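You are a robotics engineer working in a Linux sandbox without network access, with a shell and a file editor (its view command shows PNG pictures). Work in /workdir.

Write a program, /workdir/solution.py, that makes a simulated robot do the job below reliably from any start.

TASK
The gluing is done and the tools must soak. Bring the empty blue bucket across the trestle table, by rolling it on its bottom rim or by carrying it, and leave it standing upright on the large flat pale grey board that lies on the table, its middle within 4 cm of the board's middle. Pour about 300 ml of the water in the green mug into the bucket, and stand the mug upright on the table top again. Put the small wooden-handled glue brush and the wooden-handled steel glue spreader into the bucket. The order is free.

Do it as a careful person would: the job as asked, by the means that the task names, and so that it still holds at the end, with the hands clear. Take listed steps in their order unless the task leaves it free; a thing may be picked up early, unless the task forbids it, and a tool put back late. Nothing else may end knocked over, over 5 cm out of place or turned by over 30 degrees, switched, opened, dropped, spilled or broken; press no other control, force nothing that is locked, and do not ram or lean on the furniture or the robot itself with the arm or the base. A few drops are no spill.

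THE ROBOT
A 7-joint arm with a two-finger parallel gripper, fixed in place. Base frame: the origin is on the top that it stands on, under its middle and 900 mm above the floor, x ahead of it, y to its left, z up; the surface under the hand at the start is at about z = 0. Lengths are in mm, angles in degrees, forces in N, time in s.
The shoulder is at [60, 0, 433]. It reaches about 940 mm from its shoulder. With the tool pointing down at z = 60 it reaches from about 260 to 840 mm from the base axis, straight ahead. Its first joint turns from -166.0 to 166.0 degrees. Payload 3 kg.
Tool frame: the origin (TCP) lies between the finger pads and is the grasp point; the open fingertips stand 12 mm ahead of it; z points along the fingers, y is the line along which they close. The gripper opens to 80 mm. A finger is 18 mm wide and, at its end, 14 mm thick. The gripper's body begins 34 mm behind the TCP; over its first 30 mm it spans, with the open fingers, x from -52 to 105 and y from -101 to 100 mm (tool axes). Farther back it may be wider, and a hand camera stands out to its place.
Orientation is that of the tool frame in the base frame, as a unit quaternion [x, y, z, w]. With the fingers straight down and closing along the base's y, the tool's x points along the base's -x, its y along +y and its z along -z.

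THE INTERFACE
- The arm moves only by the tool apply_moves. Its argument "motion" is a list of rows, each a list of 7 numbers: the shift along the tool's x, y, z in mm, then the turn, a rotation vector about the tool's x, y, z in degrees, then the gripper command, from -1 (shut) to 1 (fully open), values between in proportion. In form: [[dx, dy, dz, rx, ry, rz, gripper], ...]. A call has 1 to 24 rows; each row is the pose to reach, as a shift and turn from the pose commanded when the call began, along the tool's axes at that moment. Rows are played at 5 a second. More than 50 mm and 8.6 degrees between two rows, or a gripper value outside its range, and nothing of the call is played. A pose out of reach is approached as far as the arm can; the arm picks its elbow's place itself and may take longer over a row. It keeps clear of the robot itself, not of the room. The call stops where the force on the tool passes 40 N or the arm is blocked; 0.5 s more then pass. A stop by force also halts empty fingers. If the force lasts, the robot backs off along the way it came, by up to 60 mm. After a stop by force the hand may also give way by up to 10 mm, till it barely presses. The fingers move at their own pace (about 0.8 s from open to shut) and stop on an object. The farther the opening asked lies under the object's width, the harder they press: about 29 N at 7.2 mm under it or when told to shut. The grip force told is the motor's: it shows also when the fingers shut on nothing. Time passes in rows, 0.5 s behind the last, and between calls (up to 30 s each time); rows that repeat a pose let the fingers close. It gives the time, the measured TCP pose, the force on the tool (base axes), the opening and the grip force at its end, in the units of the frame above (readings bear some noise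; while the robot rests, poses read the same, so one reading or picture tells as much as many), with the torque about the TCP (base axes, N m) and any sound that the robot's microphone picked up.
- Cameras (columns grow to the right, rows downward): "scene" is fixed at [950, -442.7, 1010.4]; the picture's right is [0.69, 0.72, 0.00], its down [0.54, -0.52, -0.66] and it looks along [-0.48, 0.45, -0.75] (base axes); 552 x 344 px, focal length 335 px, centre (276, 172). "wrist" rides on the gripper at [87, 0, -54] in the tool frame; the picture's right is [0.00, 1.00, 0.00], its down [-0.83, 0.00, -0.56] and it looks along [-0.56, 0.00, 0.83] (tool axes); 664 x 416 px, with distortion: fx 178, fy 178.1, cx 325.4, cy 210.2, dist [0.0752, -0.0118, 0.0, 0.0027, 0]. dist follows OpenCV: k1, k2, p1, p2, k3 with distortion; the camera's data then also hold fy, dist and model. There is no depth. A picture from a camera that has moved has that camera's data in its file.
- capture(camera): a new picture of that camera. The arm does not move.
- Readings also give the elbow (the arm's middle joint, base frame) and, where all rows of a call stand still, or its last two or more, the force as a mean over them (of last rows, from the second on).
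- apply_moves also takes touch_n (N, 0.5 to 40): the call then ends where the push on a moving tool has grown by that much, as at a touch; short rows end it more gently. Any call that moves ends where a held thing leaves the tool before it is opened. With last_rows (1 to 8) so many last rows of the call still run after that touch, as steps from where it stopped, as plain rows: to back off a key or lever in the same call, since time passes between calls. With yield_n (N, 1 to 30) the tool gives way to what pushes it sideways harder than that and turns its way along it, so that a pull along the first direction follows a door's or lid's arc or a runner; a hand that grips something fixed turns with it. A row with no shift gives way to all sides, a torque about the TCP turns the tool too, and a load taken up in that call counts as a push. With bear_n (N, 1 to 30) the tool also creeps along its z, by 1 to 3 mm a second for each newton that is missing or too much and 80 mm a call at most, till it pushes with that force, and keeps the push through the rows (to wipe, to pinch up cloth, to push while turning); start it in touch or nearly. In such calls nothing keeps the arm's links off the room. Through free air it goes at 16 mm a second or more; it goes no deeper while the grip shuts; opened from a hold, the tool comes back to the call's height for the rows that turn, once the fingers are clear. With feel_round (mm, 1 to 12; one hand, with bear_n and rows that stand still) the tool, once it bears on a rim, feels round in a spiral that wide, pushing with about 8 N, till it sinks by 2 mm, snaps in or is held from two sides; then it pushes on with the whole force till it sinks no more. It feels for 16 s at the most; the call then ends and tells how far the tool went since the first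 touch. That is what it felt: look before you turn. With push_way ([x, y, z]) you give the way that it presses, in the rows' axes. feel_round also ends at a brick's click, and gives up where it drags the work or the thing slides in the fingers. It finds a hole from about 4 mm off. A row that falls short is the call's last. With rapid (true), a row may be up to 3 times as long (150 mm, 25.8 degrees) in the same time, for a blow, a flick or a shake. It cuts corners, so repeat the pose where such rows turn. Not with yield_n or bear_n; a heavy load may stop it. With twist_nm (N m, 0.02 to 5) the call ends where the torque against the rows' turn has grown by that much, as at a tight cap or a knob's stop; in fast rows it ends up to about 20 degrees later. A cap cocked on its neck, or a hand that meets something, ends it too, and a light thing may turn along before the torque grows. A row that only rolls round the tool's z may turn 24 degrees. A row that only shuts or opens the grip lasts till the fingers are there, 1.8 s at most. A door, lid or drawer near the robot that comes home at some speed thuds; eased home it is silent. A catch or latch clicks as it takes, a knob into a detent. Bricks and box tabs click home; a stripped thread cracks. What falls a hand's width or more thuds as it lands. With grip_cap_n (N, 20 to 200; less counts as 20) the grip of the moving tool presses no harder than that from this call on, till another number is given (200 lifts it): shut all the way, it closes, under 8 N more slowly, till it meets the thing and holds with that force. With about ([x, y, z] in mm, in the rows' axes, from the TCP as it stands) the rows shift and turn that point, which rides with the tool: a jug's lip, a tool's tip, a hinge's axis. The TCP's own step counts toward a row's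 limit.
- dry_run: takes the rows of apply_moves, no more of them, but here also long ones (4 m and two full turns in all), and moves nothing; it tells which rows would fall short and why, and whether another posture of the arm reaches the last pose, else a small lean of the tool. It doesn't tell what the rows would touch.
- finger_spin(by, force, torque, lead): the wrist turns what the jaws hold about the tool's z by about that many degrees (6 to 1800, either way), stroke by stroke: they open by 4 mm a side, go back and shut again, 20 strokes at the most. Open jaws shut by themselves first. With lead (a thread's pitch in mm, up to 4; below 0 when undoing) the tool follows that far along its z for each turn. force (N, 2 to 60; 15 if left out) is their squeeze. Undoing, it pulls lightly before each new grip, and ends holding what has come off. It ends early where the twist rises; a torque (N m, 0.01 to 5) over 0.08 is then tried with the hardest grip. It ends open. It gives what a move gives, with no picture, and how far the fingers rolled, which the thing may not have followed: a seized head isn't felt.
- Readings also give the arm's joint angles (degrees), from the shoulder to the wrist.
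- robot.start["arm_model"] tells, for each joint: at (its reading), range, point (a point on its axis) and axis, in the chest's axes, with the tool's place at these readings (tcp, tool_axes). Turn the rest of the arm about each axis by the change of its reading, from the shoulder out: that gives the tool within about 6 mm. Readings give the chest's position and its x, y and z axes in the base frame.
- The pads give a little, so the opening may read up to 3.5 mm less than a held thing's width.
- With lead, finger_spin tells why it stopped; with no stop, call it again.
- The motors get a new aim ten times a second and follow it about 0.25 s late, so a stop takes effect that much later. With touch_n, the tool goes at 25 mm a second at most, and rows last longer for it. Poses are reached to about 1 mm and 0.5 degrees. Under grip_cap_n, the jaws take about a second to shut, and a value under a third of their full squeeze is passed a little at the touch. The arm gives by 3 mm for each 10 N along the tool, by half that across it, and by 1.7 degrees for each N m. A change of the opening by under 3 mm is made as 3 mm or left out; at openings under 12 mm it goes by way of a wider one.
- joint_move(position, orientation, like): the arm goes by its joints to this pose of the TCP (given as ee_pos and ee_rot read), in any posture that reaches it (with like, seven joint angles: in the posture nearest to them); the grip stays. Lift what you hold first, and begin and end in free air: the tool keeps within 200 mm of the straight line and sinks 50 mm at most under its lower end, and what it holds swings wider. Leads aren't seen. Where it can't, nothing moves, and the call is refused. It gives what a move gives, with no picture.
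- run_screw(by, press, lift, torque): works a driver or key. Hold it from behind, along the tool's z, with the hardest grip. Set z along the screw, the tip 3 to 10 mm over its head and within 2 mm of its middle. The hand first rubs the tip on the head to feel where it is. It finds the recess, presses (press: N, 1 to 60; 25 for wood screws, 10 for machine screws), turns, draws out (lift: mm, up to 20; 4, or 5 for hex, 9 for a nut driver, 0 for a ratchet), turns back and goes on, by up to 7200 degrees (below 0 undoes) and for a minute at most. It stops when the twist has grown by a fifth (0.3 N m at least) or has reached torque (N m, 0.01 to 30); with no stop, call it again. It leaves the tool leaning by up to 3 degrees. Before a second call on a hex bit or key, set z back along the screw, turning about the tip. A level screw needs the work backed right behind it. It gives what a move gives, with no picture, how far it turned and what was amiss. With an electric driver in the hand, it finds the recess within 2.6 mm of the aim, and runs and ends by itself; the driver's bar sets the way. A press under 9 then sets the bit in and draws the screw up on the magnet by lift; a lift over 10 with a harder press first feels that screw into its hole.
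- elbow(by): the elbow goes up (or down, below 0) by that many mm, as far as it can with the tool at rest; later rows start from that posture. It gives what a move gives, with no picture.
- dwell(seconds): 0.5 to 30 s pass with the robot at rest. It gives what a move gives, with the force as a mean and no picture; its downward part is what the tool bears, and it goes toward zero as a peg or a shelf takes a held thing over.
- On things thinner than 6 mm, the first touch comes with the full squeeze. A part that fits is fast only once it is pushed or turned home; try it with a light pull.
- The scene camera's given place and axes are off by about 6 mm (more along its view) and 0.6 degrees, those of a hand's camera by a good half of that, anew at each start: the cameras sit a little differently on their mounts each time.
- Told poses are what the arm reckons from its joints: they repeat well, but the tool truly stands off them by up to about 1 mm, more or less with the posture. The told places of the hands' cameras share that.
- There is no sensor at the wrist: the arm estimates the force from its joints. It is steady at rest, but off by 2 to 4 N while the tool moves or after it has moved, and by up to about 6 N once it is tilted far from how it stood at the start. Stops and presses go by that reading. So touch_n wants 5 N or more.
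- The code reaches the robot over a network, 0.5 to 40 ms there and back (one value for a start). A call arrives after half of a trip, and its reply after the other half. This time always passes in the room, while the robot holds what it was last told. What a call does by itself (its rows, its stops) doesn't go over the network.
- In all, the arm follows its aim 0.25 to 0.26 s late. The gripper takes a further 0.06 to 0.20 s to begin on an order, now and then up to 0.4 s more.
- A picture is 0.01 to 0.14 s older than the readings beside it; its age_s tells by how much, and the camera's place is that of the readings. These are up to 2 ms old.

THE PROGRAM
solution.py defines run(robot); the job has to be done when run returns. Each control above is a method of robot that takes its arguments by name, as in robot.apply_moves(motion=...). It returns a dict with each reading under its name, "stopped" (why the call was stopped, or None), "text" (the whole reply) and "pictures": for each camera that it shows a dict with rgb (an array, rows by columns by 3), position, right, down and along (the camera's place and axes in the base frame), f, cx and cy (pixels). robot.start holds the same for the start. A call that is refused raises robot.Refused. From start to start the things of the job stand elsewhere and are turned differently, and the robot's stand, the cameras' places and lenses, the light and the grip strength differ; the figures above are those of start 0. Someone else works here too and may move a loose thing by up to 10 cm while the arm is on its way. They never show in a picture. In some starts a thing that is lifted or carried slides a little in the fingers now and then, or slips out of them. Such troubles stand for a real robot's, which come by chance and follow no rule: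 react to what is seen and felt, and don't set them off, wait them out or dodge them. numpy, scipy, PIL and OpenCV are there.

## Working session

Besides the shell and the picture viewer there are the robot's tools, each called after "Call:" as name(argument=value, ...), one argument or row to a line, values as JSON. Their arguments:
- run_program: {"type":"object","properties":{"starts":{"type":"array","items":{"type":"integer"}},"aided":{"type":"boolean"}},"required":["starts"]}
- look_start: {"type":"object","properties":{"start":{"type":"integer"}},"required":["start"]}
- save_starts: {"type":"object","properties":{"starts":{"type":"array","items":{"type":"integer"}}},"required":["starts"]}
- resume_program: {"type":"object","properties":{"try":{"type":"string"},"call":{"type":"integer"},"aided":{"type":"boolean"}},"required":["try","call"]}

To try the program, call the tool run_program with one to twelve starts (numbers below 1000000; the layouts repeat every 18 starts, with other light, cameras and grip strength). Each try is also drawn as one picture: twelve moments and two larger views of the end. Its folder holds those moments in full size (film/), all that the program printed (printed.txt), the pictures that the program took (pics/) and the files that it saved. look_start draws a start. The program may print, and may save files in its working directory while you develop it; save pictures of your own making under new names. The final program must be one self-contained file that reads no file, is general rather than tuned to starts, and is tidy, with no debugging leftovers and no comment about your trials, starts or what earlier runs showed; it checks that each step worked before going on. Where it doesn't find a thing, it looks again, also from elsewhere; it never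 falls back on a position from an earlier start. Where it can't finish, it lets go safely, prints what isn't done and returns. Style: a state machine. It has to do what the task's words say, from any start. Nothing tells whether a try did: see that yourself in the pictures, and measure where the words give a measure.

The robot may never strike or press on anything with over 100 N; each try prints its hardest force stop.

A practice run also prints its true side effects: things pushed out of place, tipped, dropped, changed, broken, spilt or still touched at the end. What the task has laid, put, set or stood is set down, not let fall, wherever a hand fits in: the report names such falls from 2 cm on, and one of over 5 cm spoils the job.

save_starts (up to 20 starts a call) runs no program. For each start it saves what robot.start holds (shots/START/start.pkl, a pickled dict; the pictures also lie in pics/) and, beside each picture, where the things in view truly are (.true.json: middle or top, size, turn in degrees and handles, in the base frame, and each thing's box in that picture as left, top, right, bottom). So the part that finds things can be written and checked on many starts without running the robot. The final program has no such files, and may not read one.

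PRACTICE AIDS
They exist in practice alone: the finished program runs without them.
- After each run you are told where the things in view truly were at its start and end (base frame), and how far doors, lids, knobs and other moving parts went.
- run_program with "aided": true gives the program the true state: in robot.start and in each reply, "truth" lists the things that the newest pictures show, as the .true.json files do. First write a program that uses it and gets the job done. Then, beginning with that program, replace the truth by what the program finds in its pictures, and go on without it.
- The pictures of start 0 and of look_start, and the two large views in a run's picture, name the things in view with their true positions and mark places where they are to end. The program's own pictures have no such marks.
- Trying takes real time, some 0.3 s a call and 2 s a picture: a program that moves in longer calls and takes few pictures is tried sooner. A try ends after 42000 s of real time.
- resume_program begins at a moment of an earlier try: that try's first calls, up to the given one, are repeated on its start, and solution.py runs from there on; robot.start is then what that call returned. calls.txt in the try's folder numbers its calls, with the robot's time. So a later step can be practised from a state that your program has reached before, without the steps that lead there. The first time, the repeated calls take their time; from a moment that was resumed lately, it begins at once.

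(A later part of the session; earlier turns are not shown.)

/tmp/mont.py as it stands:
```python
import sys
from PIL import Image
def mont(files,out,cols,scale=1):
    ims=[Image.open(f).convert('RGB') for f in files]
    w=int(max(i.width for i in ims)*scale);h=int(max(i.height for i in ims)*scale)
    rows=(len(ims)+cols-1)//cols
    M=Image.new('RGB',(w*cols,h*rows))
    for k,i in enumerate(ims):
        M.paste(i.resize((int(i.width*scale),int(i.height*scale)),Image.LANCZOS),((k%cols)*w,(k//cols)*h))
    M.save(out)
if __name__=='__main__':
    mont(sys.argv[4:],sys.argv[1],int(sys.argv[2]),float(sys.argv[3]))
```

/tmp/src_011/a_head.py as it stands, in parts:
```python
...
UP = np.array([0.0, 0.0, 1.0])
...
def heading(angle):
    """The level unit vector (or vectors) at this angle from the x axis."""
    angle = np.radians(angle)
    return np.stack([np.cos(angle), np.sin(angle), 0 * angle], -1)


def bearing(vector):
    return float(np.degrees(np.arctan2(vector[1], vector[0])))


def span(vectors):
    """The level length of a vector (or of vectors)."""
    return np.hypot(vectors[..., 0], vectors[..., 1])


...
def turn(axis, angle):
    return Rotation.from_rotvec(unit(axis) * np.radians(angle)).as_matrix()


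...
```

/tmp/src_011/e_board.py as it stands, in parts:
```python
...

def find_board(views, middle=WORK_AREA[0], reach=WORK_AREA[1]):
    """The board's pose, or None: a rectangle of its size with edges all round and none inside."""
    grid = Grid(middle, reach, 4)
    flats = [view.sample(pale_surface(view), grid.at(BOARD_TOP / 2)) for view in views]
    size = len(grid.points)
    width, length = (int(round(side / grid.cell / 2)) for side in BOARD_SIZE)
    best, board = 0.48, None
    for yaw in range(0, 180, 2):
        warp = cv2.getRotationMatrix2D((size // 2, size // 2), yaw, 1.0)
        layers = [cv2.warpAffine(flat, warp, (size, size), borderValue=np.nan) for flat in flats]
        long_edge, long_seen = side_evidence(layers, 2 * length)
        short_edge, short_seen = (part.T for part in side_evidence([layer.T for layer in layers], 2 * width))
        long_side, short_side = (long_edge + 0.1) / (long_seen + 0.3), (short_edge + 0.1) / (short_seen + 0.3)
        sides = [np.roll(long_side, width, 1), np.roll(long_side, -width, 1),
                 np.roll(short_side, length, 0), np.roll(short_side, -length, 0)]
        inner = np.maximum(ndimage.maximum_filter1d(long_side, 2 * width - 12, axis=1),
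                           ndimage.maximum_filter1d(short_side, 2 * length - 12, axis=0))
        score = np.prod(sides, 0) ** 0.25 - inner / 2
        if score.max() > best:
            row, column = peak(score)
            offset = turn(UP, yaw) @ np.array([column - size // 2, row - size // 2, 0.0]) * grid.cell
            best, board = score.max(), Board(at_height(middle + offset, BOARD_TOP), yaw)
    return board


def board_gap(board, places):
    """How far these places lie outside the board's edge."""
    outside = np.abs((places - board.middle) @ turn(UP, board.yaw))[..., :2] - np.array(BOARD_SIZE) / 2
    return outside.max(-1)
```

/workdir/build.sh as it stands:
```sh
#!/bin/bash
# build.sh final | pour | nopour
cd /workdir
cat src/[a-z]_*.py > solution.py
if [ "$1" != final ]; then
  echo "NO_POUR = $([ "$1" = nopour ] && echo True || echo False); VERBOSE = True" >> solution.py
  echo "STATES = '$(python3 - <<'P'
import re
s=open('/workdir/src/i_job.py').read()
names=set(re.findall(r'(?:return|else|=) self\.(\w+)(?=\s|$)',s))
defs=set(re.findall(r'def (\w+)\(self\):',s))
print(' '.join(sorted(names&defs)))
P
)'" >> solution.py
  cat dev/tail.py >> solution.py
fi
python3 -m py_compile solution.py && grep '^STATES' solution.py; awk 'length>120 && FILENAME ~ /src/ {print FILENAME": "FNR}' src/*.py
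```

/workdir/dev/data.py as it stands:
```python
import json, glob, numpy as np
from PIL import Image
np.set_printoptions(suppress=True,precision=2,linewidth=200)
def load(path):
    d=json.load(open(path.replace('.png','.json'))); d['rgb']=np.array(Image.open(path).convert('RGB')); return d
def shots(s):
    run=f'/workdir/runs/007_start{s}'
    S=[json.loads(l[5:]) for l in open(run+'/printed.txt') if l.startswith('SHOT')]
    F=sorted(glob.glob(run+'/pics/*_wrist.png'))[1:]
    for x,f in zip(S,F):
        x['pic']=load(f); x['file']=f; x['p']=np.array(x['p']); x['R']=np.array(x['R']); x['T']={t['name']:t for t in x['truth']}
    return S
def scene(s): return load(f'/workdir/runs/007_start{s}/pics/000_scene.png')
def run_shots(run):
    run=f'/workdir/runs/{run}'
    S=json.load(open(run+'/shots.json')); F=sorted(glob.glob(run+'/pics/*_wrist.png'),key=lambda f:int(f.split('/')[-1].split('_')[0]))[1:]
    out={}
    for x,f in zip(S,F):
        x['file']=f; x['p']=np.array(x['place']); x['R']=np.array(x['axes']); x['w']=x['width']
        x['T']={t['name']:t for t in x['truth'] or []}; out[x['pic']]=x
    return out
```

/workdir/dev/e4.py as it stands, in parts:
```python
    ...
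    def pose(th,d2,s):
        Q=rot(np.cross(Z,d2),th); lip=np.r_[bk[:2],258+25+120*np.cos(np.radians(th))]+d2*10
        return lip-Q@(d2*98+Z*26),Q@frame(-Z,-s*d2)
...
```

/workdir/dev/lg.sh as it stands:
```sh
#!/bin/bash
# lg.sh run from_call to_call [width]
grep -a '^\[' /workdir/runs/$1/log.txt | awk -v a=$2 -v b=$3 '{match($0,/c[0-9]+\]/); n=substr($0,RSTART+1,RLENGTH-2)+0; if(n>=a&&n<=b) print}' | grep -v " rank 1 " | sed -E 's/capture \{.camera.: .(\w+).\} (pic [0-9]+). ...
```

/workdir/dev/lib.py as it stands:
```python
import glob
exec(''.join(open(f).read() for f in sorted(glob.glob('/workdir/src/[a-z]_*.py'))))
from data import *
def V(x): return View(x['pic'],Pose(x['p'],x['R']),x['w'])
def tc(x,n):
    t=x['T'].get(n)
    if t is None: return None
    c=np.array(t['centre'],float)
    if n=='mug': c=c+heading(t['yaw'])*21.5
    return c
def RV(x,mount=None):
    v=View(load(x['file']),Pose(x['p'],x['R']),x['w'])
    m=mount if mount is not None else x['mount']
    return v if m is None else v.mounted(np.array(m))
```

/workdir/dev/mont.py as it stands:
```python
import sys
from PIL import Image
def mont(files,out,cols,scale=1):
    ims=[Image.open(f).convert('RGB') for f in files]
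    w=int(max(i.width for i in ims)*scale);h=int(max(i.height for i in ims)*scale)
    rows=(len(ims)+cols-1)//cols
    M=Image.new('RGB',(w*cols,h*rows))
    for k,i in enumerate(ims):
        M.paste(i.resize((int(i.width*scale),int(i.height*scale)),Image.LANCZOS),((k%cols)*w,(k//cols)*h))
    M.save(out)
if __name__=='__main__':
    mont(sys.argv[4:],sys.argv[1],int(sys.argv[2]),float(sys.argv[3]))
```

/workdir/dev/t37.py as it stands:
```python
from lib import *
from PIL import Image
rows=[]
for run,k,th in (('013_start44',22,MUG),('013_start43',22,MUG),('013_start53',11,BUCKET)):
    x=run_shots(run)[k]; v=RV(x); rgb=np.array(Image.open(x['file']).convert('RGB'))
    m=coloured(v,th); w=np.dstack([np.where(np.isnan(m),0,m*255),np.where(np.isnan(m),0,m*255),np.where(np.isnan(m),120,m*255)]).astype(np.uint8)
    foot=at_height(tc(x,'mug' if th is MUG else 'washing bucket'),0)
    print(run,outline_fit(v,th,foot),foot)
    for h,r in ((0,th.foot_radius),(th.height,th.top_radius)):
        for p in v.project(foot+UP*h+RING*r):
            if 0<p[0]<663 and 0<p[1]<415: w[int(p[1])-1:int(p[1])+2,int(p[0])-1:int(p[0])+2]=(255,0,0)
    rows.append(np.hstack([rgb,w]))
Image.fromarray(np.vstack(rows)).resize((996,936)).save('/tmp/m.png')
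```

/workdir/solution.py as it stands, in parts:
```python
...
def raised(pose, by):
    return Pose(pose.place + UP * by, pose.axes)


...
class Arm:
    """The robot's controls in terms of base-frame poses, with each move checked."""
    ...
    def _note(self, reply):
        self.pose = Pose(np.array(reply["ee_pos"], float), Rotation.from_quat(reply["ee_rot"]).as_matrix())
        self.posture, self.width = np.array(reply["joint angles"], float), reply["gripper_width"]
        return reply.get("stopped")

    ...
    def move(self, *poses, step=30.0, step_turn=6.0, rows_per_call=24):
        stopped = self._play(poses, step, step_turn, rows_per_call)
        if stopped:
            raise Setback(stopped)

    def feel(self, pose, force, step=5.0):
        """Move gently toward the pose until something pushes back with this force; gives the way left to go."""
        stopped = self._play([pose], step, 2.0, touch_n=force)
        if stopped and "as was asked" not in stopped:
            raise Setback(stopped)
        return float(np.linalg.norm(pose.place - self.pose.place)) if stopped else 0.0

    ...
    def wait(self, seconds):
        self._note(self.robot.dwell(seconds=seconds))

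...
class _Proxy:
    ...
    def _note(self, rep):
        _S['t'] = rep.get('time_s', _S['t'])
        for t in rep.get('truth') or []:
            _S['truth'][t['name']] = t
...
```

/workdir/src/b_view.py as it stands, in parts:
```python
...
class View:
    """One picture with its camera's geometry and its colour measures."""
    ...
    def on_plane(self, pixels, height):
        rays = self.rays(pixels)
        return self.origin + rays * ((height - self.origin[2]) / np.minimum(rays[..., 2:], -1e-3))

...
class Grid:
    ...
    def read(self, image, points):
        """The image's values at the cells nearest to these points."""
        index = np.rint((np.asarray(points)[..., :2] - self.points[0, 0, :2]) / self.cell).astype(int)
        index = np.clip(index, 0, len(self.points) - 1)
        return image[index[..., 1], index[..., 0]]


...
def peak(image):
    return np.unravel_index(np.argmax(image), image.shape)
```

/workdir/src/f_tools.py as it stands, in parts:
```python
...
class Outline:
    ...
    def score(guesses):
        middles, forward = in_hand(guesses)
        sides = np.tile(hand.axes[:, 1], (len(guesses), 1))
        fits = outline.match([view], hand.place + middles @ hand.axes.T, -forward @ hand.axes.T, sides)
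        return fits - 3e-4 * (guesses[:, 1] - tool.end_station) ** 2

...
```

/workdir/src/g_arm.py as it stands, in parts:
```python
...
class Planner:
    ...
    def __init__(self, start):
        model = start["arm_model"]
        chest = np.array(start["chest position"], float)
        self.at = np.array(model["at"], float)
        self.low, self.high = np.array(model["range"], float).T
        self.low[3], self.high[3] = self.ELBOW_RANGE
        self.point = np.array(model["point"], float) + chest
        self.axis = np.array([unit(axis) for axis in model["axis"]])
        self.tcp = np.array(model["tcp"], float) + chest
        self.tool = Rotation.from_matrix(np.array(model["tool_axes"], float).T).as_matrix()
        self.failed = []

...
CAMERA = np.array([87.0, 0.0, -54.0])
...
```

Call:
resume_program(
  try="011_start15",
  call=206,
  aided=true,
)

```text
start 15: the program ran to its end; ended at 720 s after 138 calls; force stops 0; side effects: none; picture: runs/016_start15/film.png
truly, at the start (base frame, mm): washing bucket middle [362.0, -238.0, 125.0], turned 169.0 degrees; board offcut middle [-1.0, 377.0, 4.0], turned -34.0 degrees; mug middle [436.0, 207.0, 60.0], turned 52.0 degrees; trestle table top [359.0, 58.0, 0.0], turned -127.0 degrees; glue brush middle [846.0, 67.0, 8.0], turned -75.0 degrees; glue spreader middle [587.0, 280.0, 9.0], turned -47.0 degrees
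truly, at the end (base frame, mm): washing bucket middle [-8.0, 379.0, 133.0], turned -55.0 degrees; board offcut middle [-1.0, 377.0, 4.0], turned -34.0 degrees; mug middle [541.0, -68.0, 60.0], turned 27.0 degrees; trestle table top [359.0, 58.0, 0.0], turned -127.0 degrees; glue brush middle [1.0, 326.0, 113.0], turned -145.0 degrees; glue spreader middle [-84.0, 391.0, 116.0], turned 170.0 degrees
Setback in grip_tool: the glue brush no longer lies where it was
Not done: about 0 ml were poured instead of 300
```

```bash
cd /workdir; grep -a "find_tools\|lies_near\|tool_in_hand\|SETBACK\|wood_in\|w 1[0-9]\.\|w [5-9]\.[0-9] .*real" runs/016_start15/log.txt | cut -c1-210 | head -24; cat dev/t37.py >/dev/null; python3 - <<'E'
import json
S=json.load(open('/workdir/runs/016_start15/shots.json'))
for x in S:
    if x['state'] in('grip_tool','soak_tool'):
        t=[t for t in x['truth'] if t['name']=='glue brush']
        print(x['pic'],x['state'],round(x['place'][2]),x['width'],t and (t[0]['centre'],t[0]['yaw'],t[0]['tilt']))
E
```

```text
[ 467.3 c14]   wood_in_bucket  => 0 (0.1s)
[ 474.8 c18]   find_tools  => {glue spreader: ([586.6 276.1   0. ], 312.52), glue brush: ([518.  141.9   0. ], 163.00)} (8.4s)
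[ 491.8 c22]   find_tools  => {glue spreader: ([583.5 279.2   0. ], 313.00), glue brush: ([515.9 144.8   0. ], 163.00)} (1.1s)
[ 494.1 c24]   lies_near  => (0.02, ([522.6 141.3   0. ], 169.00)) (0.1s)
[ 494.1 c24] SETBACK grip_tool the glue brush no longer lies where it was
[ 515.1 c37]   wood_in_bucket  => 0 (0.1s)
[ 515.1 c37]   find_tools  => {glue spreader: ([586.4 276.1   0. ], 312.52), glue brush: ([460.6  62.4   0. ], 171.20)} (7.9s)
[ 531.9 c41]   find_tools  => {glue brush: ([462.6  64.4   0. ], 171.20), glue spreader: ([582.3 275.1   0. ], 312.40)} (1.1s)
[ 534.2 c43]   lies_near  => (0.90, ([464.4  64.4   0. ], 171.20)) (0.1s)
[ 575.4 c67]   wood_in_bucket  => 0 (0.0s)
[ 575.4 c67]   find_tools  => {glue spreader: ([586.4 276.1   0. ], 312.52), glue brush: ([ 405.1 -243.4    0. ], 219.52)} (5.5s)
[ 590.2 c71]   find_tools  => {glue brush: ([ 406.1 -242.6    0. ], 220.00)} (0.7s)
[ 592.0 c73]   lies_near  => (0.89, ([ 406.8 -242.1    0. ], 219.52)) (0.1s)
[ 606.9 c81]   tool_in_hand glue brush true [219.0, 444.0, 462.0] yaw 120.0 tilt 38 => (0.75, [127.   0. 123.], 49.00) (0.0s)
[ 611.2 c83]   tool_in_hand glue brush true [0.0, 326.0, 439.0] yaw 79.0 tilt 91 => (0.59, [117.    0.  144.2], 42.00) (0.0s)
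[ 648.2 c100]   wood_in_bucket  => 216 (0.1s)
[ 648.2 c100]   find_tools  => {glue spreader: ([586.2 275.7   0. ], 313.00)} (2.7s)
[ 659.0 c104]   find_tools  => {glue spreader: ([587.6 279.1   0. ], 313.00)} (0.3s)
[ 660.8 c106]   lies_near  => (0.95, ([587.6 279.5   0. ], 312.52)) (0.0s)
[ 674.4 c114]   tool_in_hand glue spreader true [226.0, 432.0, 471.0] yaw 120.0 tilt 28 => (0.83, [154.2   0.  108.9], 57.20) (0.0s)
[ 677.4 c116]   tool_in_hand glue spreader true [-61.0, 370.0, 434.0] yaw -177.0 tilt 88 => (0.22, [142.7   0.  134.6], 49.00) (0.0s)
[ 680.2 c118]   tool_in_hand glue spreader true [227.0, 432.0, 471.0] yaw 120.0 tilt 28 => (0.84, [154.9   0.  106.2], 58.00) (0.0s)
[ 682.9 c120]   tool_in_hand glue spreader true [-63.0, 388.0, 434.0] yaw 161.0 tilt 89 => (0.63, [148.3   0.  124.3], 52.40) (0.0s)
[ 717.8 c137]   wood_in_bucket  => 822 (0.1s)
10 grip_tool 146 46.1 ([516.0, 145.0, 8.0], 163.0, 0)
11 grip_tool 57 46.1 ([478.0, 92.0, 8.0], 168.0, 0)
17 grip_tool 144 46.1 ([459.0, 65.0, 8.0], 172.0, 0)
18 grip_tool 54 46.1 ([459.0, 65.0, 8.0], 172.0, 0)
19 grip_tool 14 29.8 ([460.0, 65.0, 8.0], 172.0, 0)
26 grip_tool 146 45.7 ([406.0, -242.0, 8.0], -140.0, 0)
27 grip_tool 58 45.7 ([406.0, -242.0, 8.0], -140.0, 0)
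28 grip_tool 17 25.7 ([406.0, -242.0, 8.0], -140.0, 0)
29 soak_tool 518 25.7 ([219.0, 444.0, 462.0], 120.0, 38)
30 soak_tool 520 25.7 ([0.0, 326.0, 439.0], 79.0, 91)
36 grip_tool 148 45.7 []
37 grip_tool 57 45.7 []
38 grip_tool 17 29.9 []
39 soak_tool 518 29.9 ([1.0, 326.0, 113.0], -131.0, 90)
40 soak_tool 520 29.9 []
41 soak_tool 518 29.9 ([1.0, 326.0, 113.0], -131.0, 90)
42 soak_tool 520 29.9 []
```

```bash
cd /workdir/dev && cat > t39.py <<'E'
from lib import *
import sys,inspect
src=open('/workdir/src/e_board.py').read()
i=src.index('def find_board'); j=src.index('def board_gap')
code=src[i:j].replace('best, board = 0.48, None','best, board = 0.0, None; ALL.clear()').replace('        if score.max() > best:','        row, column = peak(score); ALL.append((score.max(), middle + turn(UP, yaw) @ np.array([column - size // 2, row - size // 2, 0.0]) * grid.cell))\n        if score.max() > best:').replace('return board','return best, board')
ALL=[]; exec(code)
runs=[r.split('/')[-1] for r in sorted(glob.glob('/workdir/runs/01[1345]_start*'))][int(sys.argv[1])::2]
for run in runs:
    S=run_shots(run); xs=[S[k] for k in (1,2,3)]; T={}
    for x in xs: T.update(x['T'])
    b,board=find_board([RV(x) for x in xs]); t=np.array(T['board offcut']['centre'])
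    print(run[2:].replace('_start','/'),f"{b:.2f} err {span(board.middle-t):.0f} false {max([s for s,p in ALL if span(p-t)>40]):.2f}",end=' | ',flush=True)
E
(timeout 550 python3 t39.py 0 > /tmp/a0.txt 2>&1 &); timeout 550 python3 t39.py 1; sleep 15; echo; cat /tmp/a0.txt
```

```text
1/10 0.67 err 12 false 0.38 | 1/12 0.65 err 7 false 0.34 | 1/15 0.59 err 4 false 0.37 | 1/5 0.70 err 2 false 0.37 | 1/7 0.69 err 2 false 0.40 | 1/9 0.69 err 1 false 0.36 | 3/36 0.67 err 10 false 0.39 | 3/39 0.68 err 5 false 0.41 | 3/43 0.69 err 9 false 0.38 | 3/46 0.68 err 6 false 0.37 | 3/50 0.66 err 4 false 0.40 | 3/53 0.58 err 3 false 0.40 | 4/55 0.68 err 8 false 0.37 | 4/62 0.66 err 3 false 0.38 | 4/65 0.68 err 6 false 0.39 | 
1/1 0.69 err 12 false 0.37 | 1/11 0.66 err 7 false 0.38 | 1/13 0.74 err 10 false 0.40 | 1/4 0.68 err 6 false 0.38 | 1/6 0.57 err 11 false 0.33 | 1/8 0.66 err 9 false 0.38 | 3/15 0.60 err 4 false 0.37 | 3/37 0.69 err 1 false 0.38 | 3/40 0.69 err 10 false 0.38 | 3/44 0.69 err 8 false 0.36 | 3/47 0.62 err 2 false 0.39 | 3/52 0.72 err 4 false 0.35 | 4/15 0.58 err 3 false 0.38 | 4/58 0.69 err 7 false 0.40 | 4/64 0.67 err 10 false 0.38 | 5/15 0.35 err 1242 false 0.35 | 
```

```bash
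cd /workdir && ./build.sh final && cp solution.py /workdir/dev/final_v1.py && wc -l solution.py && grep -n "open(\|truth\|_log\|import " solution.py
```

```text
1443 solution.py
5:from collections import Counter, namedtuple
6:from itertools import product
8:import cv2
9:import numpy as np
10:from scipy import ndimage
11:from scipy.optimize import least_squares
12:from scipy.spatial import ConvexHull
13:from scipy.spatial.transform import Rotation
```

Call:
run_program(
  starts=[100,101,102,103,104,105,106,107,108],
)

```text
start 100: the program ran to its end; ended at 644 s after 339 calls; force stops 0; side effects: none; picture: runs/017_start100/film.png
truly, at the start (base frame, mm): washing bucket middle [359.0, -64.0, 125.0], turned -178.0 degrees; board offcut middle [85.0, 381.0, 4.0], turned -47.0 degrees; mug middle [497.0, 182.0, 60.0], turned -163.0 degrees; trestle table top [359.0, 58.0, 0.0], turned -127.0 degrees; glue brush middle [869.0, 80.0, 8.0], turned -29.0 degrees; glue spreader middle [649.0, 252.0, 9.0], turned -35.0 degrees
truly, at the end (base frame, mm): washing bucket middle [77.0, 377.0, 133.0], turned -88.0 degrees; board offcut middle [85.0, 381.0, 4.0], turned -47.0 degrees; mug middle [496.0, 180.0, 60.0], turned -167.0 degrees; trestle table top [359.0, 58.0, 0.0], turned -127.0 degrees; glue brush middle [32.0, 374.0, 113.0], turned -155.0 degrees; glue spreader middle [79.0, 300.0, 115.0], turned -92.0 degrees
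truly, parts that move: washing bucket handle turns from -132 (shut) to 132 (open) degrees: 131.6 at the start, 131.6 to 131.6 on the way, 131.6 at the end
Setback in grip_tool: the glue brush no longer lies where it was
Setback in ferry_tool: stopped in row 3: the held thing left the tool; the commanded pose is now the measured one
Done: the bucket is 7 mm from the board's middle and holds about 288 ml and both tools.

start 101: the program ran to its end; ended at 432 s after 208 calls; force stops 0; side effects: none; picture: runs/017_start101/film.png
truly, at the start (base frame, mm): washing bucket middle [378.0, -192.0, 125.0], turned -45.0 degrees; board offcut middle [61.0, 399.0, 4.0], turned 142.0 degrees; mug middle [443.0, 157.0, 60.0], turned -175.0 degrees; trestle table top [359.0, 58.0, 0.0], turned -127.0 degrees; glue brush middle [868.0, 81.0, 8.0], turned 137.0 degrees; glue spreader middle [598.0, 244.0, 9.0], turned -31.0 degrees
truly, at the end (base frame, mm): washing bucket middle [55.0, 394.0, 133.0], turned 67.0 degrees; board offcut middle [61.0, 399.0, 4.0], turned 142.0 degrees; mug middle [446.0, 157.0, 60.0], turned 180.0 degrees; trestle table top [359.0, 58.0, 0.0], turned -127.0 degrees; glue brush middle [55.0, 350.0, 113.0], turned -45.0 degrees; glue spreader middle [-3.0, 418.0, 111.0], turned 161.0 degrees; washing bucket handle middle [147.0, 354.0, 101.0], turned to 131.6 degrees (shut -132.0, open 132.0)
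truly, parts that move: washing bucket handle turns from -132 (shut) to 132 (open) degrees: 131.6 at the start, 131.6 to 131.6 on the way, 131.6 at the end
Done: the bucket is 5 mm from the board's middle and holds about 298 ml and both tools.

start 102: the program ran to its end; ended at 585 s after 271 calls; force stops 0; side effects: none; picture: runs/017_start102/film.png
truly, at the start (base frame, mm): washing bucket middle [387.0, -180.0, 125.0], turned -44.0 degrees; board offcut middle [32.0, 429.0, 4.0], turned 160.0 degrees; mug middle [327.0, 85.0, 60.0], turned 161.0 degrees; trestle table top [324.0, 93.0, 0.0], turned -127.0 degrees; glue brush middle [808.0, 67.0, 8.0], turned -51.0 degrees; glue spreader middle [548.0, 236.0, 9.0], turned -77.0 degrees; glue jar lid middle [708.0, -253.0, 197.0], turned -145.0 degrees
truly, at the end (base frame, mm): washing bucket middle [25.0, 422.0, 133.0], turned 71.0 degrees; board offcut middle [32.0, 429.0, 4.0], turned 160.0 degrees; mug middle [330.0, 87.0, 60.0], turned 165.0 degrees; glue brush middle [-50.0, 433.0, 111.0], turned 174.0 degrees; glue spreader middle [25.0, 420.0, 56.0], turned -92.0 degrees; washing bucket handle middle [119.0, 391.0, 101.0], turned to 131.6 degrees (shut -132.0, open 132.0)
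truly, parts that move: washing bucket handle turns from -132 (shut) to 132 (open) degrees: 131.6 at the start, 131.6 to 131.6 on the way, 131.6 at the end
Setback in grip_tool: the glue brush doesn't lie where it seemed to
Setback in grip_tool: the glue brush no longer lies where it was
Done: the bucket is 6 mm from the board's middle and holds about 289 ml and both tools.

start 103: the program ran to its end; ended at 500 s after 237 calls; force stops 0; side effects: none; picture: runs/017_start103/film.png
truly, at the start (base frame, mm): washing bucket middle [279.0, -325.0, 125.0], turned -169.0 degrees; board offcut middle [444.0, 376.0, 4.0], turned 86.0 degrees; mug middle [337.0, -86.0, 60.0], turned 86.0 degrees; trestle table top [295.0, -113.0, 0.0], turned -172.0 degrees; glue brush middle [680.0, -524.0, 8.0], turned 92.0 degrees; glue spreader middle [580.0, -83.0, 9.0], turned -158.0 degrees; glue jar lid middle [321.0, -629.0, 197.0], turned 170.0 degrees
truly, at the end (base frame, mm): washing bucket middle [436.0, 375.0, 133.0], turned -77.0 degrees; board offcut middle [444.0, 376.0, 4.0], turned 86.0 degrees; mug middle [337.0, -376.0, 60.0], turned 49.0 degrees; trestle table top [295.0, -113.0, 0.0], turned -172.0 degrees; glue brush middle [405.0, 346.0, 113.0], turned -173.0 degrees; glue spreader middle [395.0, 419.0, 110.0], turned 131.0 degrees
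truly, parts that move: washing bucket handle turns from -132 (shut) to 132 (open) degrees: 131.6 at the start, 131.6 to 131.6 on the way, 131.6 at the end
Done: the bucket is 5 mm from the board's middle and holds about 300 ml and both tools.

start 104: the program ran to its end; ended at 554 s after 294 calls; force stops 0; side effects: none; picture: runs/017_start104/film.png
truly, at the start (base frame, mm): washing bucket middle [334.0, -213.0, 125.0], turned -54.0 degrees; board offcut middle [94.0, 375.0, 4.0], turned -59.0 degrees; mug middle [457.0, 164.0, 60.0], turned 102.0 degrees; trestle table top [324.0, 22.0, 0.0], turned -127.0 degrees; glue brush middle [764.0, 41.0, 8.0], turned -52.0 degrees; glue spreader middle [614.0, 217.0, 9.0], turned -35.0 degrees
truly, at the end (base frame, mm): washing bucket middle [86.0, 376.0, 133.0], turned 47.0 degrees; board offcut middle [94.0, 375.0, 4.0], turned -59.0 degrees; mug middle [493.0, -84.0, 60.0], turned 75.0 degrees; trestle table top [324.0, 22.0, 0.0], turned -127.0 degrees; glue brush middle [86.0, 375.0, 36.0], turned -104.0 degrees; glue spreader middle [16.0, 390.0, 114.0], turned 171.0 degrees; washing bucket handle middle [159.0, 309.0, 101.0], turned to 131.6 degrees (shut -132.0, open 132.0)
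truly, parts that move: washing bucket handle turns from -132 (shut) to 132 (open) degrees: 131.6 at the start, 131.6 to 131.6 on the way, 131.6 at the end
Done: the bucket is 5 mm from the board's middle and holds about 293 ml and both tools.

start 105: the program ran to its end; ended at 559 s after 257 calls; force stops 0; side effects: none; picture: runs/017_start105/film.png
truly, at the start (base frame, mm): washing bucket middle [362.0, -238.0, 125.0], turned 169.0 degrees; board offcut middle [-1.0, 377.0, 4.0], turned -34.0 degrees; mug middle [436.0, 207.0, 60.0], turned 52.0 degrees; trestle table top [359.0, 58.0, 0.0], turned -127.0 degrees; glue brush middle [846.0, 67.0, 8.0], turned -75.0 degrees; glue spreader middle [587.0, 280.0, 9.0], turned -47.0 degrees
truly, at the end (base frame, mm): washing bucket middle [-8.0, 372.0, 133.0], turned -64.0 degrees; board offcut middle [-1.0, 377.0, 4.0], turned -34.0 degrees; mug middle [542.0, -68.0, 60.0], turned 14.0 degrees; trestle table top [359.0, 58.0, 0.0], turned -127.0 degrees; glue brush middle [4.0, 303.0, 110.0], turned -73.0 degrees; glue spreader middle [-71.0, 359.0, 112.0], turned -169.0 degrees; washing bucket handle middle [-97.0, 328.0, 101.0], turned to 131.6 degrees (shut -132.0, open 132.0)
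truly, parts that move: washing bucket handle turns from -132 (shut) to 132 (open) degrees: 131.6 at the start, 131.6 to 131.6 on the way, 131.6 at the end
Setback in pour: the arm fell short of its aim
Done: the bucket is 6 mm from the board's middle and holds about 292 ml and both tools.

start 106: the program ran to its end; ended at 487 s after 238 calls; force stops 0; side effects: spilled 9 ml or g; something was spilt; picture: runs/017_start106/film.png
truly, at the start (base frame, mm): washing bucket middle [132.0, -412.0, 125.0], turned -162.0 degrees; board offcut middle [403.0, 239.0, 4.0], turned 86.0 degrees; mug middle [374.0, -246.0, 60.0], turned 177.0 degrees; trestle table top [294.0, -263.0, 0.0], turned -172.0 degrees; glue brush middle [645.0, -557.0, 8.0], turned -114.0 degrees; glue spreader middle [605.0, -318.0, 9.0], turned -119.0 degrees
truly, at the end (base frame, mm): washing bucket middle [395.0, 240.0, 133.0], turned -59.0 degrees; board offcut middle [403.0, 239.0, 4.0], turned 86.0 degrees; mug middle [373.0, -246.0, 60.0], turned -180.0 degrees; trestle table top [294.0, -263.0, 0.0], turned -172.0 degrees; glue brush middle [361.0, 212.0, 113.0], turned -152.0 degrees; glue spreader middle [393.0, 242.0, 56.0], turned 137.0 degrees; washing bucket handle middle [310.0, 188.0, 101.0], turned to 131.6 degrees (shut -132.0, open 132.0)
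truly, parts that move: washing bucket handle turns from -132 (shut) to 132 (open) degrees: 131.6 at the start, 131.6 to 131.6 on the way, 131.6 at the end
Setback in pour: the mug has slid in the fingers
Done: the bucket is 7 mm from the board's middle and holds about 289 ml and both tools.

start 107: the program ran to its end; ended at 517 s after 253 calls; force stops 0; side effects: none; picture: runs/017_start107/film.png
truly, at the start (base frame, mm): washing bucket middle [395.0, -180.0, 125.0], turned 149.0 degrees; board offcut middle [180.0, 319.0, 4.0], turned -34.0 degrees; mug middle [487.0, 123.0, 60.0], turned 21.0 degrees; trestle table top [430.0, -13.0, 0.0], turned -127.0 degrees; glue brush middle [924.0, 25.0, 8.0], turned -18.0 degrees; glue spreader middle [679.0, 104.0, 9.0], turned -140.0 degrees
truly, at the end (base frame, mm): washing bucket middle [183.0, 325.0, 133.0], turned -134.0 degrees; board offcut middle [180.0, 319.0, 4.0], turned -34.0 degrees; mug middle [598.0, -88.0, 60.0], turned -2.0 degrees; trestle table top [430.0, -13.0, 0.0], turned -127.0 degrees; glue brush middle [163.0, 259.0, 109.0], turned -111.0 degrees; glue spreader middle [118.0, 345.0, 113.0], turned 159.0 degrees
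truly, parts that move: washing bucket handle turns from -132 (shut) to 132 (open) degrees: 131.6 at the start, 131.6 to 131.6 on the way, 131.6 at the end
Setback in grip_tool: the glue brush no longer lies where it was
Done: the bucket is 10 mm from the board's middle and holds about 297 ml and both tools.

start 108: the program ran to its end; ended at 476 s after 236 calls; force stops 0; side effects: none; picture: runs/017_start108/film.png
truly, at the start (base frame, mm): washing bucket middle [444.0, -147.0, 125.0], turned 153.0 degrees; board offcut middle [150.0, 477.0, 4.0], turned -69.0 degrees; mug middle [370.0, 109.0, 60.0], turned 46.0 degrees; trestle table top [359.0, 58.0, 0.0], turned -127.0 degrees; glue brush middle [870.0, 110.0, 8.0], turned -45.0 degrees; glue spreader middle [649.0, 252.0, 9.0], turned -35.0 degrees
truly, at the end (base frame, mm): washing bucket middle [147.0, 477.0, 133.0], turned -123.0 degrees; board offcut middle [150.0, 477.0, 4.0], turned -69.0 degrees; mug middle [371.0, 110.0, 60.0], turned 45.0 degrees; trestle table top [359.0, 58.0, 0.0], turned -127.0 degrees; glue brush middle [143.0, 452.0, 60.0], turned 171.0 degrees; glue spreader middle [147.0, 483.0, 56.0], turned 154.0 degrees
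truly, parts that move: washing bucket handle turns from -132 (shut) to 132 (open) degrees: 131.6 at the start, 131.6 to 131.6 on the way, 131.6 at the end
Done: the bucket is 4 mm from the board's middle and holds about 298 ml and both tools.
```

```bash
cd /workdir; ls runs/017_start106/pics | sed -n '36,70p' | grep png | tr '\n' ' '; echo; sed -n '56,84p' runs/017_start106/calls.txt | tr '\n' ';'; echo; sed -n '56,90p' runs/017_start105/calls.txt | tr '\n' ';'; echo; dev/lg.sh 011_start6 60 100 150 | grep -a -A8 "STATE pour" | head -12
```

```text
056_scene.png 058_wrist.png 061_wrist.png 063_wrist.png 067_wrist.png 069_wrist.png 076_wrist.png 079_wrist.png 082_wrist.png 094_wrist.png 096_wrist.png 098_wrist.png 099_scene.png 101_wrist.png 105_wrist.png 107_wrist.png 113_wrist.png 116_wrist.png 
56 121.7 s apply_moves;57 123.6 s joint_move;58 125.2 s apply_moves;59 128.5 s apply_moves;60 128.5 s capture;61 131.8 s apply_moves;62 133.7 s apply_moves;63 133.7 s capture;64 136.9 s apply_moves;65 136.9 s capture;66 138.1 s dwell;67 142.3 s apply_moves;68 143.4 s apply_moves;69 144.9 s apply_moves;70 146.4 s apply_moves;71 147.6 s apply_moves;72 149.7 s apply_moves;73 151.2 s apply_moves;74 153.3 s joint_move;75 153.3 s capture;76 155.8 s joint_move;77 155.8 s capture;78 158.7 s joint_move;79 158.7 s capture;80 159.6 s capture;81 162.2 s joint_move;82 162.2 s capture;83 171.8 s joint_move;84 172.9 s apply_moves;
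56 120.3 s capture;57 123.0 s apply_moves;58 124.5 s joint_move;59 126.0 s apply_moves;60 129.3 s apply_moves;61 129.3 s capture;62 132.8 s apply_moves;63 134.7 s apply_moves;64 134.7 s capture;65 137.9 s apply_moves;66 137.9 s capture;67 143.4 s apply_moves;68 148.7 s apply_moves;69 150.2 s apply_moves;70 150.2 s capture;71 155.1 s apply_moves;72 156.6 s apply_moves;73 158.1 s apply_moves;74 159.6 s apply_moves;75 161.1 s apply_moves;76 162.7 s apply_moves;77 164.5 s apply_moves;78 166.7 s apply_moves;79 169.1 s apply_moves;80 170.0 s apply_moves;81 170.7 s apply_moves;82 172.2 s dwell;83 173.8 s dwell;84 175.3 s dwell;85 176.0 s apply_moves;86 180.1 s apply_moves;87 183.8 s apply_moves;88 186.3 s dwell;89 192.0 s apply_moves;90 197.3 s apply_moves;
[ 122.4 c64] STATE pour
[ 125.6 c65] mv 13 -> [412.4 4.7 156.2] w 2.7 F [ 1.5 0.8 -5.1] q [ 3 9 0 162 13 12 -55] 
[ 125.6 c66] wrist pic 24
[ 125.6 c66] likeness mug true [402.0, 39.0, 106.0] yaw 180.0 tilt 1 => 0.61 (0.0s)
[ 125.6 c66] SETBACK pour the mug has slid in the fingers
[ 125.6 c66] STATE recover
[ 129.8 c67] mv 24 {'touch_n': 9} -> [413.4 5.5 110.2] w 2.7 F [ 1.1 0.5 -3. ] q [ -1 20 4 159 17 5 -59] TOUCH row 18
[ 130.9 c68] mv 9 {'touch_n': 9} -> [413.5 5.3 110. ] w 2.7 F [ 0.6 0.7 -2.6] q [ -1 20 4 158 17 5 -59] TOUCH row 3
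[ 132.4 c69] mv 3 -> [413.4 5.2 110. ] w 35.9 F [1.6 1.5 0.3] q [ -2 20 5 159 17 4 -59] 
--
[ 172.4 c95] STATE pour
[ 175.6 c96] mv 13 -> [406.5 80.3 155.3] w 5.1 F [ 2.5 0.9 -4.5] q [ 8 9 3 161 -14 12 55] 
```

```bash
cd /workdir/dev && python3 - <<'E'
from mont import mont
r='/workdir/runs/017_start106/pics/'
mont([r+f for f in ('058_wrist.png','067_wrist.png','069_wrist.png','094_wrist.png','096_wrist.png','098_wrist.png')],'/tmp/m.png',2,0.95)
E
ls /workdir/runs/017_start105/pics | grep png | sed -n '22,34p' | tr '\n' ' '; sed -n '90,100p' /workdir/runs/017_start105/calls.txt | tr '\n' ';'
```

```text
069_wrist.png 071_wrist.png 077_wrist.png 081_wrist.png 083_wrist.png 088_wrist.png 123_wrist.png 126_wrist.png 131_wrist.png 135_wrist.png 137_wrist.png 142_wrist.png 169_wrist.png 90 197.3 s apply_moves;91 202.6 s apply_moves;92 203.5 s apply_moves;93 209.0 s apply_moves;94 210.3 s apply_moves;95 211.8 s apply_moves;96 214.1 s apply_moves;97 217.2 s joint_move;98 218.7 s apply_moves;99 218.8 s capture;100 221.1 s apply_moves;
```

View /tmp/m.png

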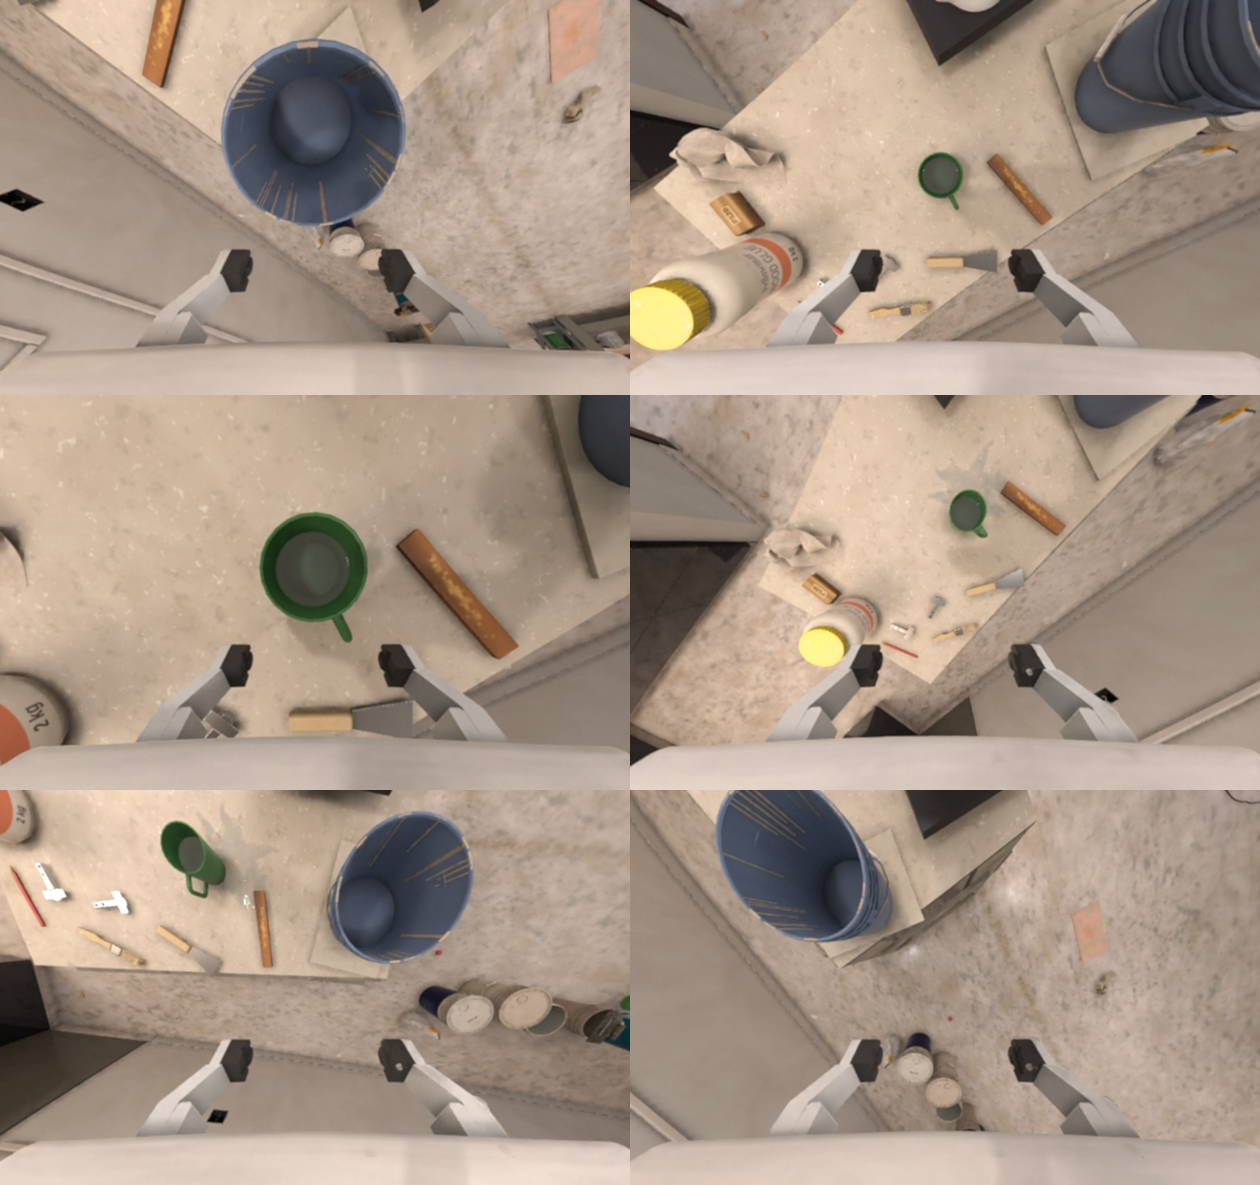

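```bash
cd /workdir/dev && cat > t40.py <<'E'
from lib import *
from mont import mont
r='/workdir/runs/017_start106/pics/'
mont([r+f for f in ('076_wrist.png','079_wrist.png','082_wrist.png','094_wrist.png')],'/tmp/m.png',2,0.95)
p=load(r+'079_wrist.png'); print(p['position'],p['right'],p['along'])
ax=np.array([p['right'],p['down'],p['along']]); 
camR=np.array([[0,1,0],[-.83,0,-.56],[-.56,0,.83]]); R=(camR.T@ax).T; tcp=np.array(p['position'])-R@CAMERA
mug=np.array([374,-246,0])+21.5*heading(177.); print('tcp',tcp,'pinch bearing',bearing(tcp-mug),'handle',177-180)
v=View(load(r+'094_wrist.png')); s=v.on_plane(np.array([(975-630)/.95,(478-395)/.95]),0); print('splash',s,bearing(s-mug),span(s-mug))
E
python3 t40.py
```

```text
[284.1, -316.0, 147.5] [-0.2595, 0.9637, 0.0615] [0.5294, 0.1952, -0.8257]
tcp [ 367.52 -290.12   93.8 ] pinch bearing -71.66325982688123 handle -3
splash [ 305.49 -147.17    0.  ] 115.70660047878897 108.43728574477262
```

View /tmp/m.png

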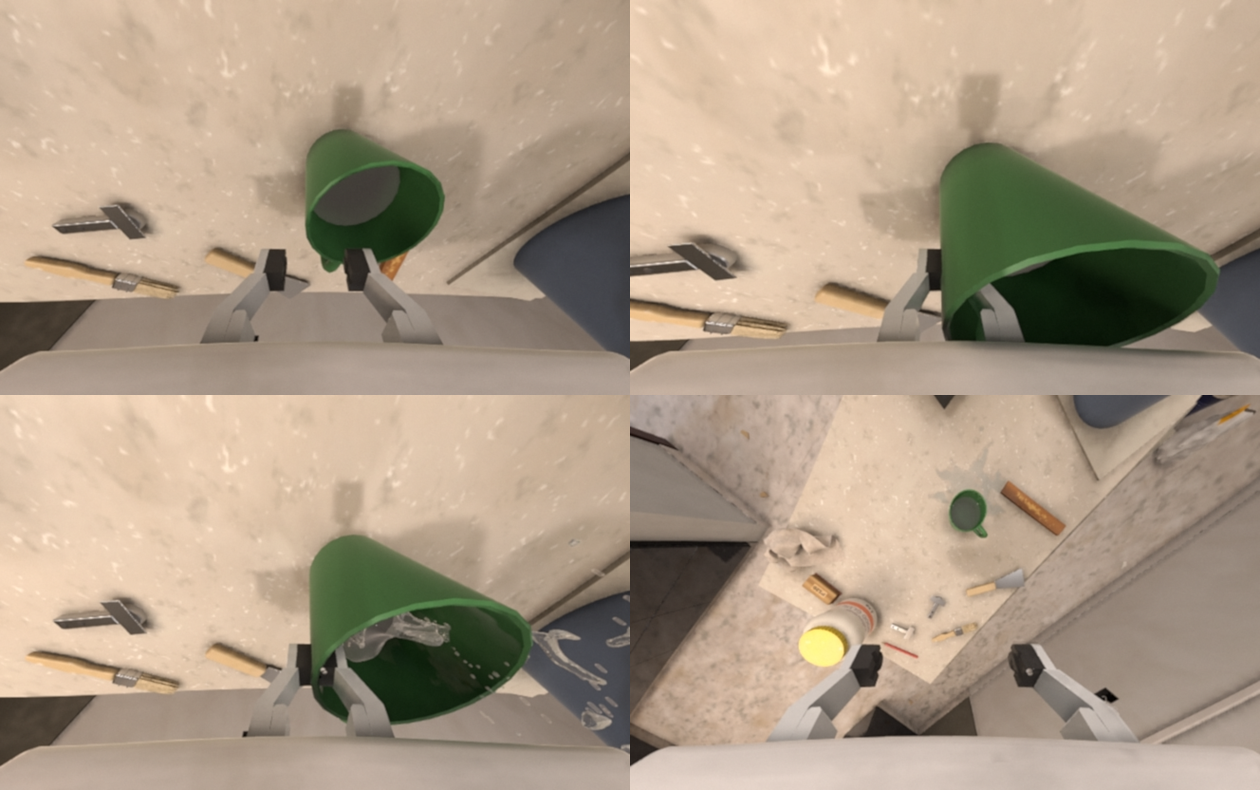

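```bash
cd /workdir && cat > dev/exp_tail.py <<'E'


def run(robot):
    arm = Arm(robot, None)
    near = arm.pose
    grip = raised(near, -62 - EXTRA)
    print("left", arm.feel(grip, 8))
    arm.command = -1
    arm._note(robot.apply_moves(motion=[[0, 0, 0, 0, 0, 0, -1]] * 5, **CAP))
    def tell(tag):
        r = robot.capture(camera="wrist")
        t = [t for t in r["truth"] if t["name"] == "mug"][0]
        print(tag, np.round(arm.pose.place, 1), arm.width, t["centre"], t["tilt"], "slide", round(arm.pose.place[2] - grip.place[2] - t["centre"][2] + 60))
    tell("grip")
    arm.move(raised(grip, 62), step=5); tell("up")
    arm.wait(1); tell("later")
E
mk() { ./build.sh final; echo "EXTRA = $1; CAP = $2" >> solution.py; cat dev/exp_tail.py >> solution.py; }; declare -f mk > dev/mk.sh; mk 0 '{}'
```

```text
(no output)
```

Call:
resume_program(
  try="017_start106",
  call=60,
  aided=true,
)

```text
start 106: the program ran to its end; ended at 138 s after 7 calls; force stops 0; side effects: spilled 53 ml or g; something was spilt; picture: runs/018_start106/film.png
truly, at the start (base frame, mm): washing bucket middle [132.0, -412.0, 125.0], turned -162.0 degrees; board offcut middle [403.0, 239.0, 4.0], turned 86.0 degrees; mug middle [374.0, -246.0, 60.0], turned 177.0 degrees; trestle table top [294.0, -263.0, 0.0], turned -172.0 degrees; glue brush middle [645.0, -557.0, 8.0], turned -114.0 degrees; glue spreader middle [605.0, -318.0, 9.0], turned -119.0 degrees
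truly, at the end (base frame, mm): washing bucket middle [395.0, 240.0, 133.0], turned -59.0 degrees; board offcut middle [403.0, 239.0, 4.0], turned 86.0 degrees; mug middle [367.0, -342.0, 62.0], turned -3.0 degrees; trestle table top [294.0, -263.0, 0.0], turned -172.0 degrees; glue brush middle [645.0, -557.0, 8.0], turned -114.0 degrees; glue spreader middle [605.0, -318.0, 9.0], turned -119.0 degrees; teak lipping middle [500.0, -73.0, 6.0], turned -168.0 degrees; cup hinge middle [510.0, -537.0, 7.0], turned -72.0 degrees; cup hinge middle [486.0, -696.0, 7.0], turned -162.0 degrees
truly, parts that move: washing bucket handle turns from -132 (shut) to 132 (open) degrees: 131.6 at the start, 131.6 to 131.6 on the way, 131.6 at the end
left 0.0
grip [ 366.5 -288.8   94.2] 3.2 [373.0, -245.0, 60.0] 0 slide 0
up [ 366.2 -289.6  156.2] 2.6 [376.0, -253.0, 78.0] 10 slide 44
later [ 366.  -290.3  155.9] 0.0 [367.0, -342.0, 62.0] 2 slide 60
```

```bash
cd /workdir && ./build.sh final && diff solution.py dev/final_v1.py && echo same && wc -l solution.py && ls src dev runs | head -100
```

```text
same
1443 solution.py
dev:
base.py
common.py
data.py
e1.py
e2.py
e3.py
e4.py
e5.py
e6.py
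e7.py
exp_tail.py
final_v1.py
kin.py
lg.sh
lib.py
load.py
mk.sh
mont.py
pics.py
t1.py
t10.py
t11.py
t12.py
t13.py
t14.py
t15.py
t16.py
t17.py
t18.py
t19.py
t2.py
t20.py
t21.py
t22.py
t3.py
t30.py
t31.py
t32.py
t33.py
t34.py
t35.py
t36.py
t37.py
t38.py
t39.py
t4.py
t40.py
t5.py
t6.py
t7.py
t8.py
t9.py
tail.py
view.py

runs:
002_start0
003_start13
004_start13
004_start14
004_start17
004_start2
005_start4
006_start1
006_start2
006_start3
006_start5
006_start6
007_start18
007_start19
007_start20
007_start21
007_start22
007_start23
007_start24
007_start25
007_start26
008_start0
008_start1
008_start17
008_start2
009_start0
009_start17
009_start2
009_start3
010_start0
010_start1
010_start16
010_start17
010_start2
010_start3
011_start1
011_start10
011_start11
011_start12
011_start13
011_start15
011_start4
011_start5
```

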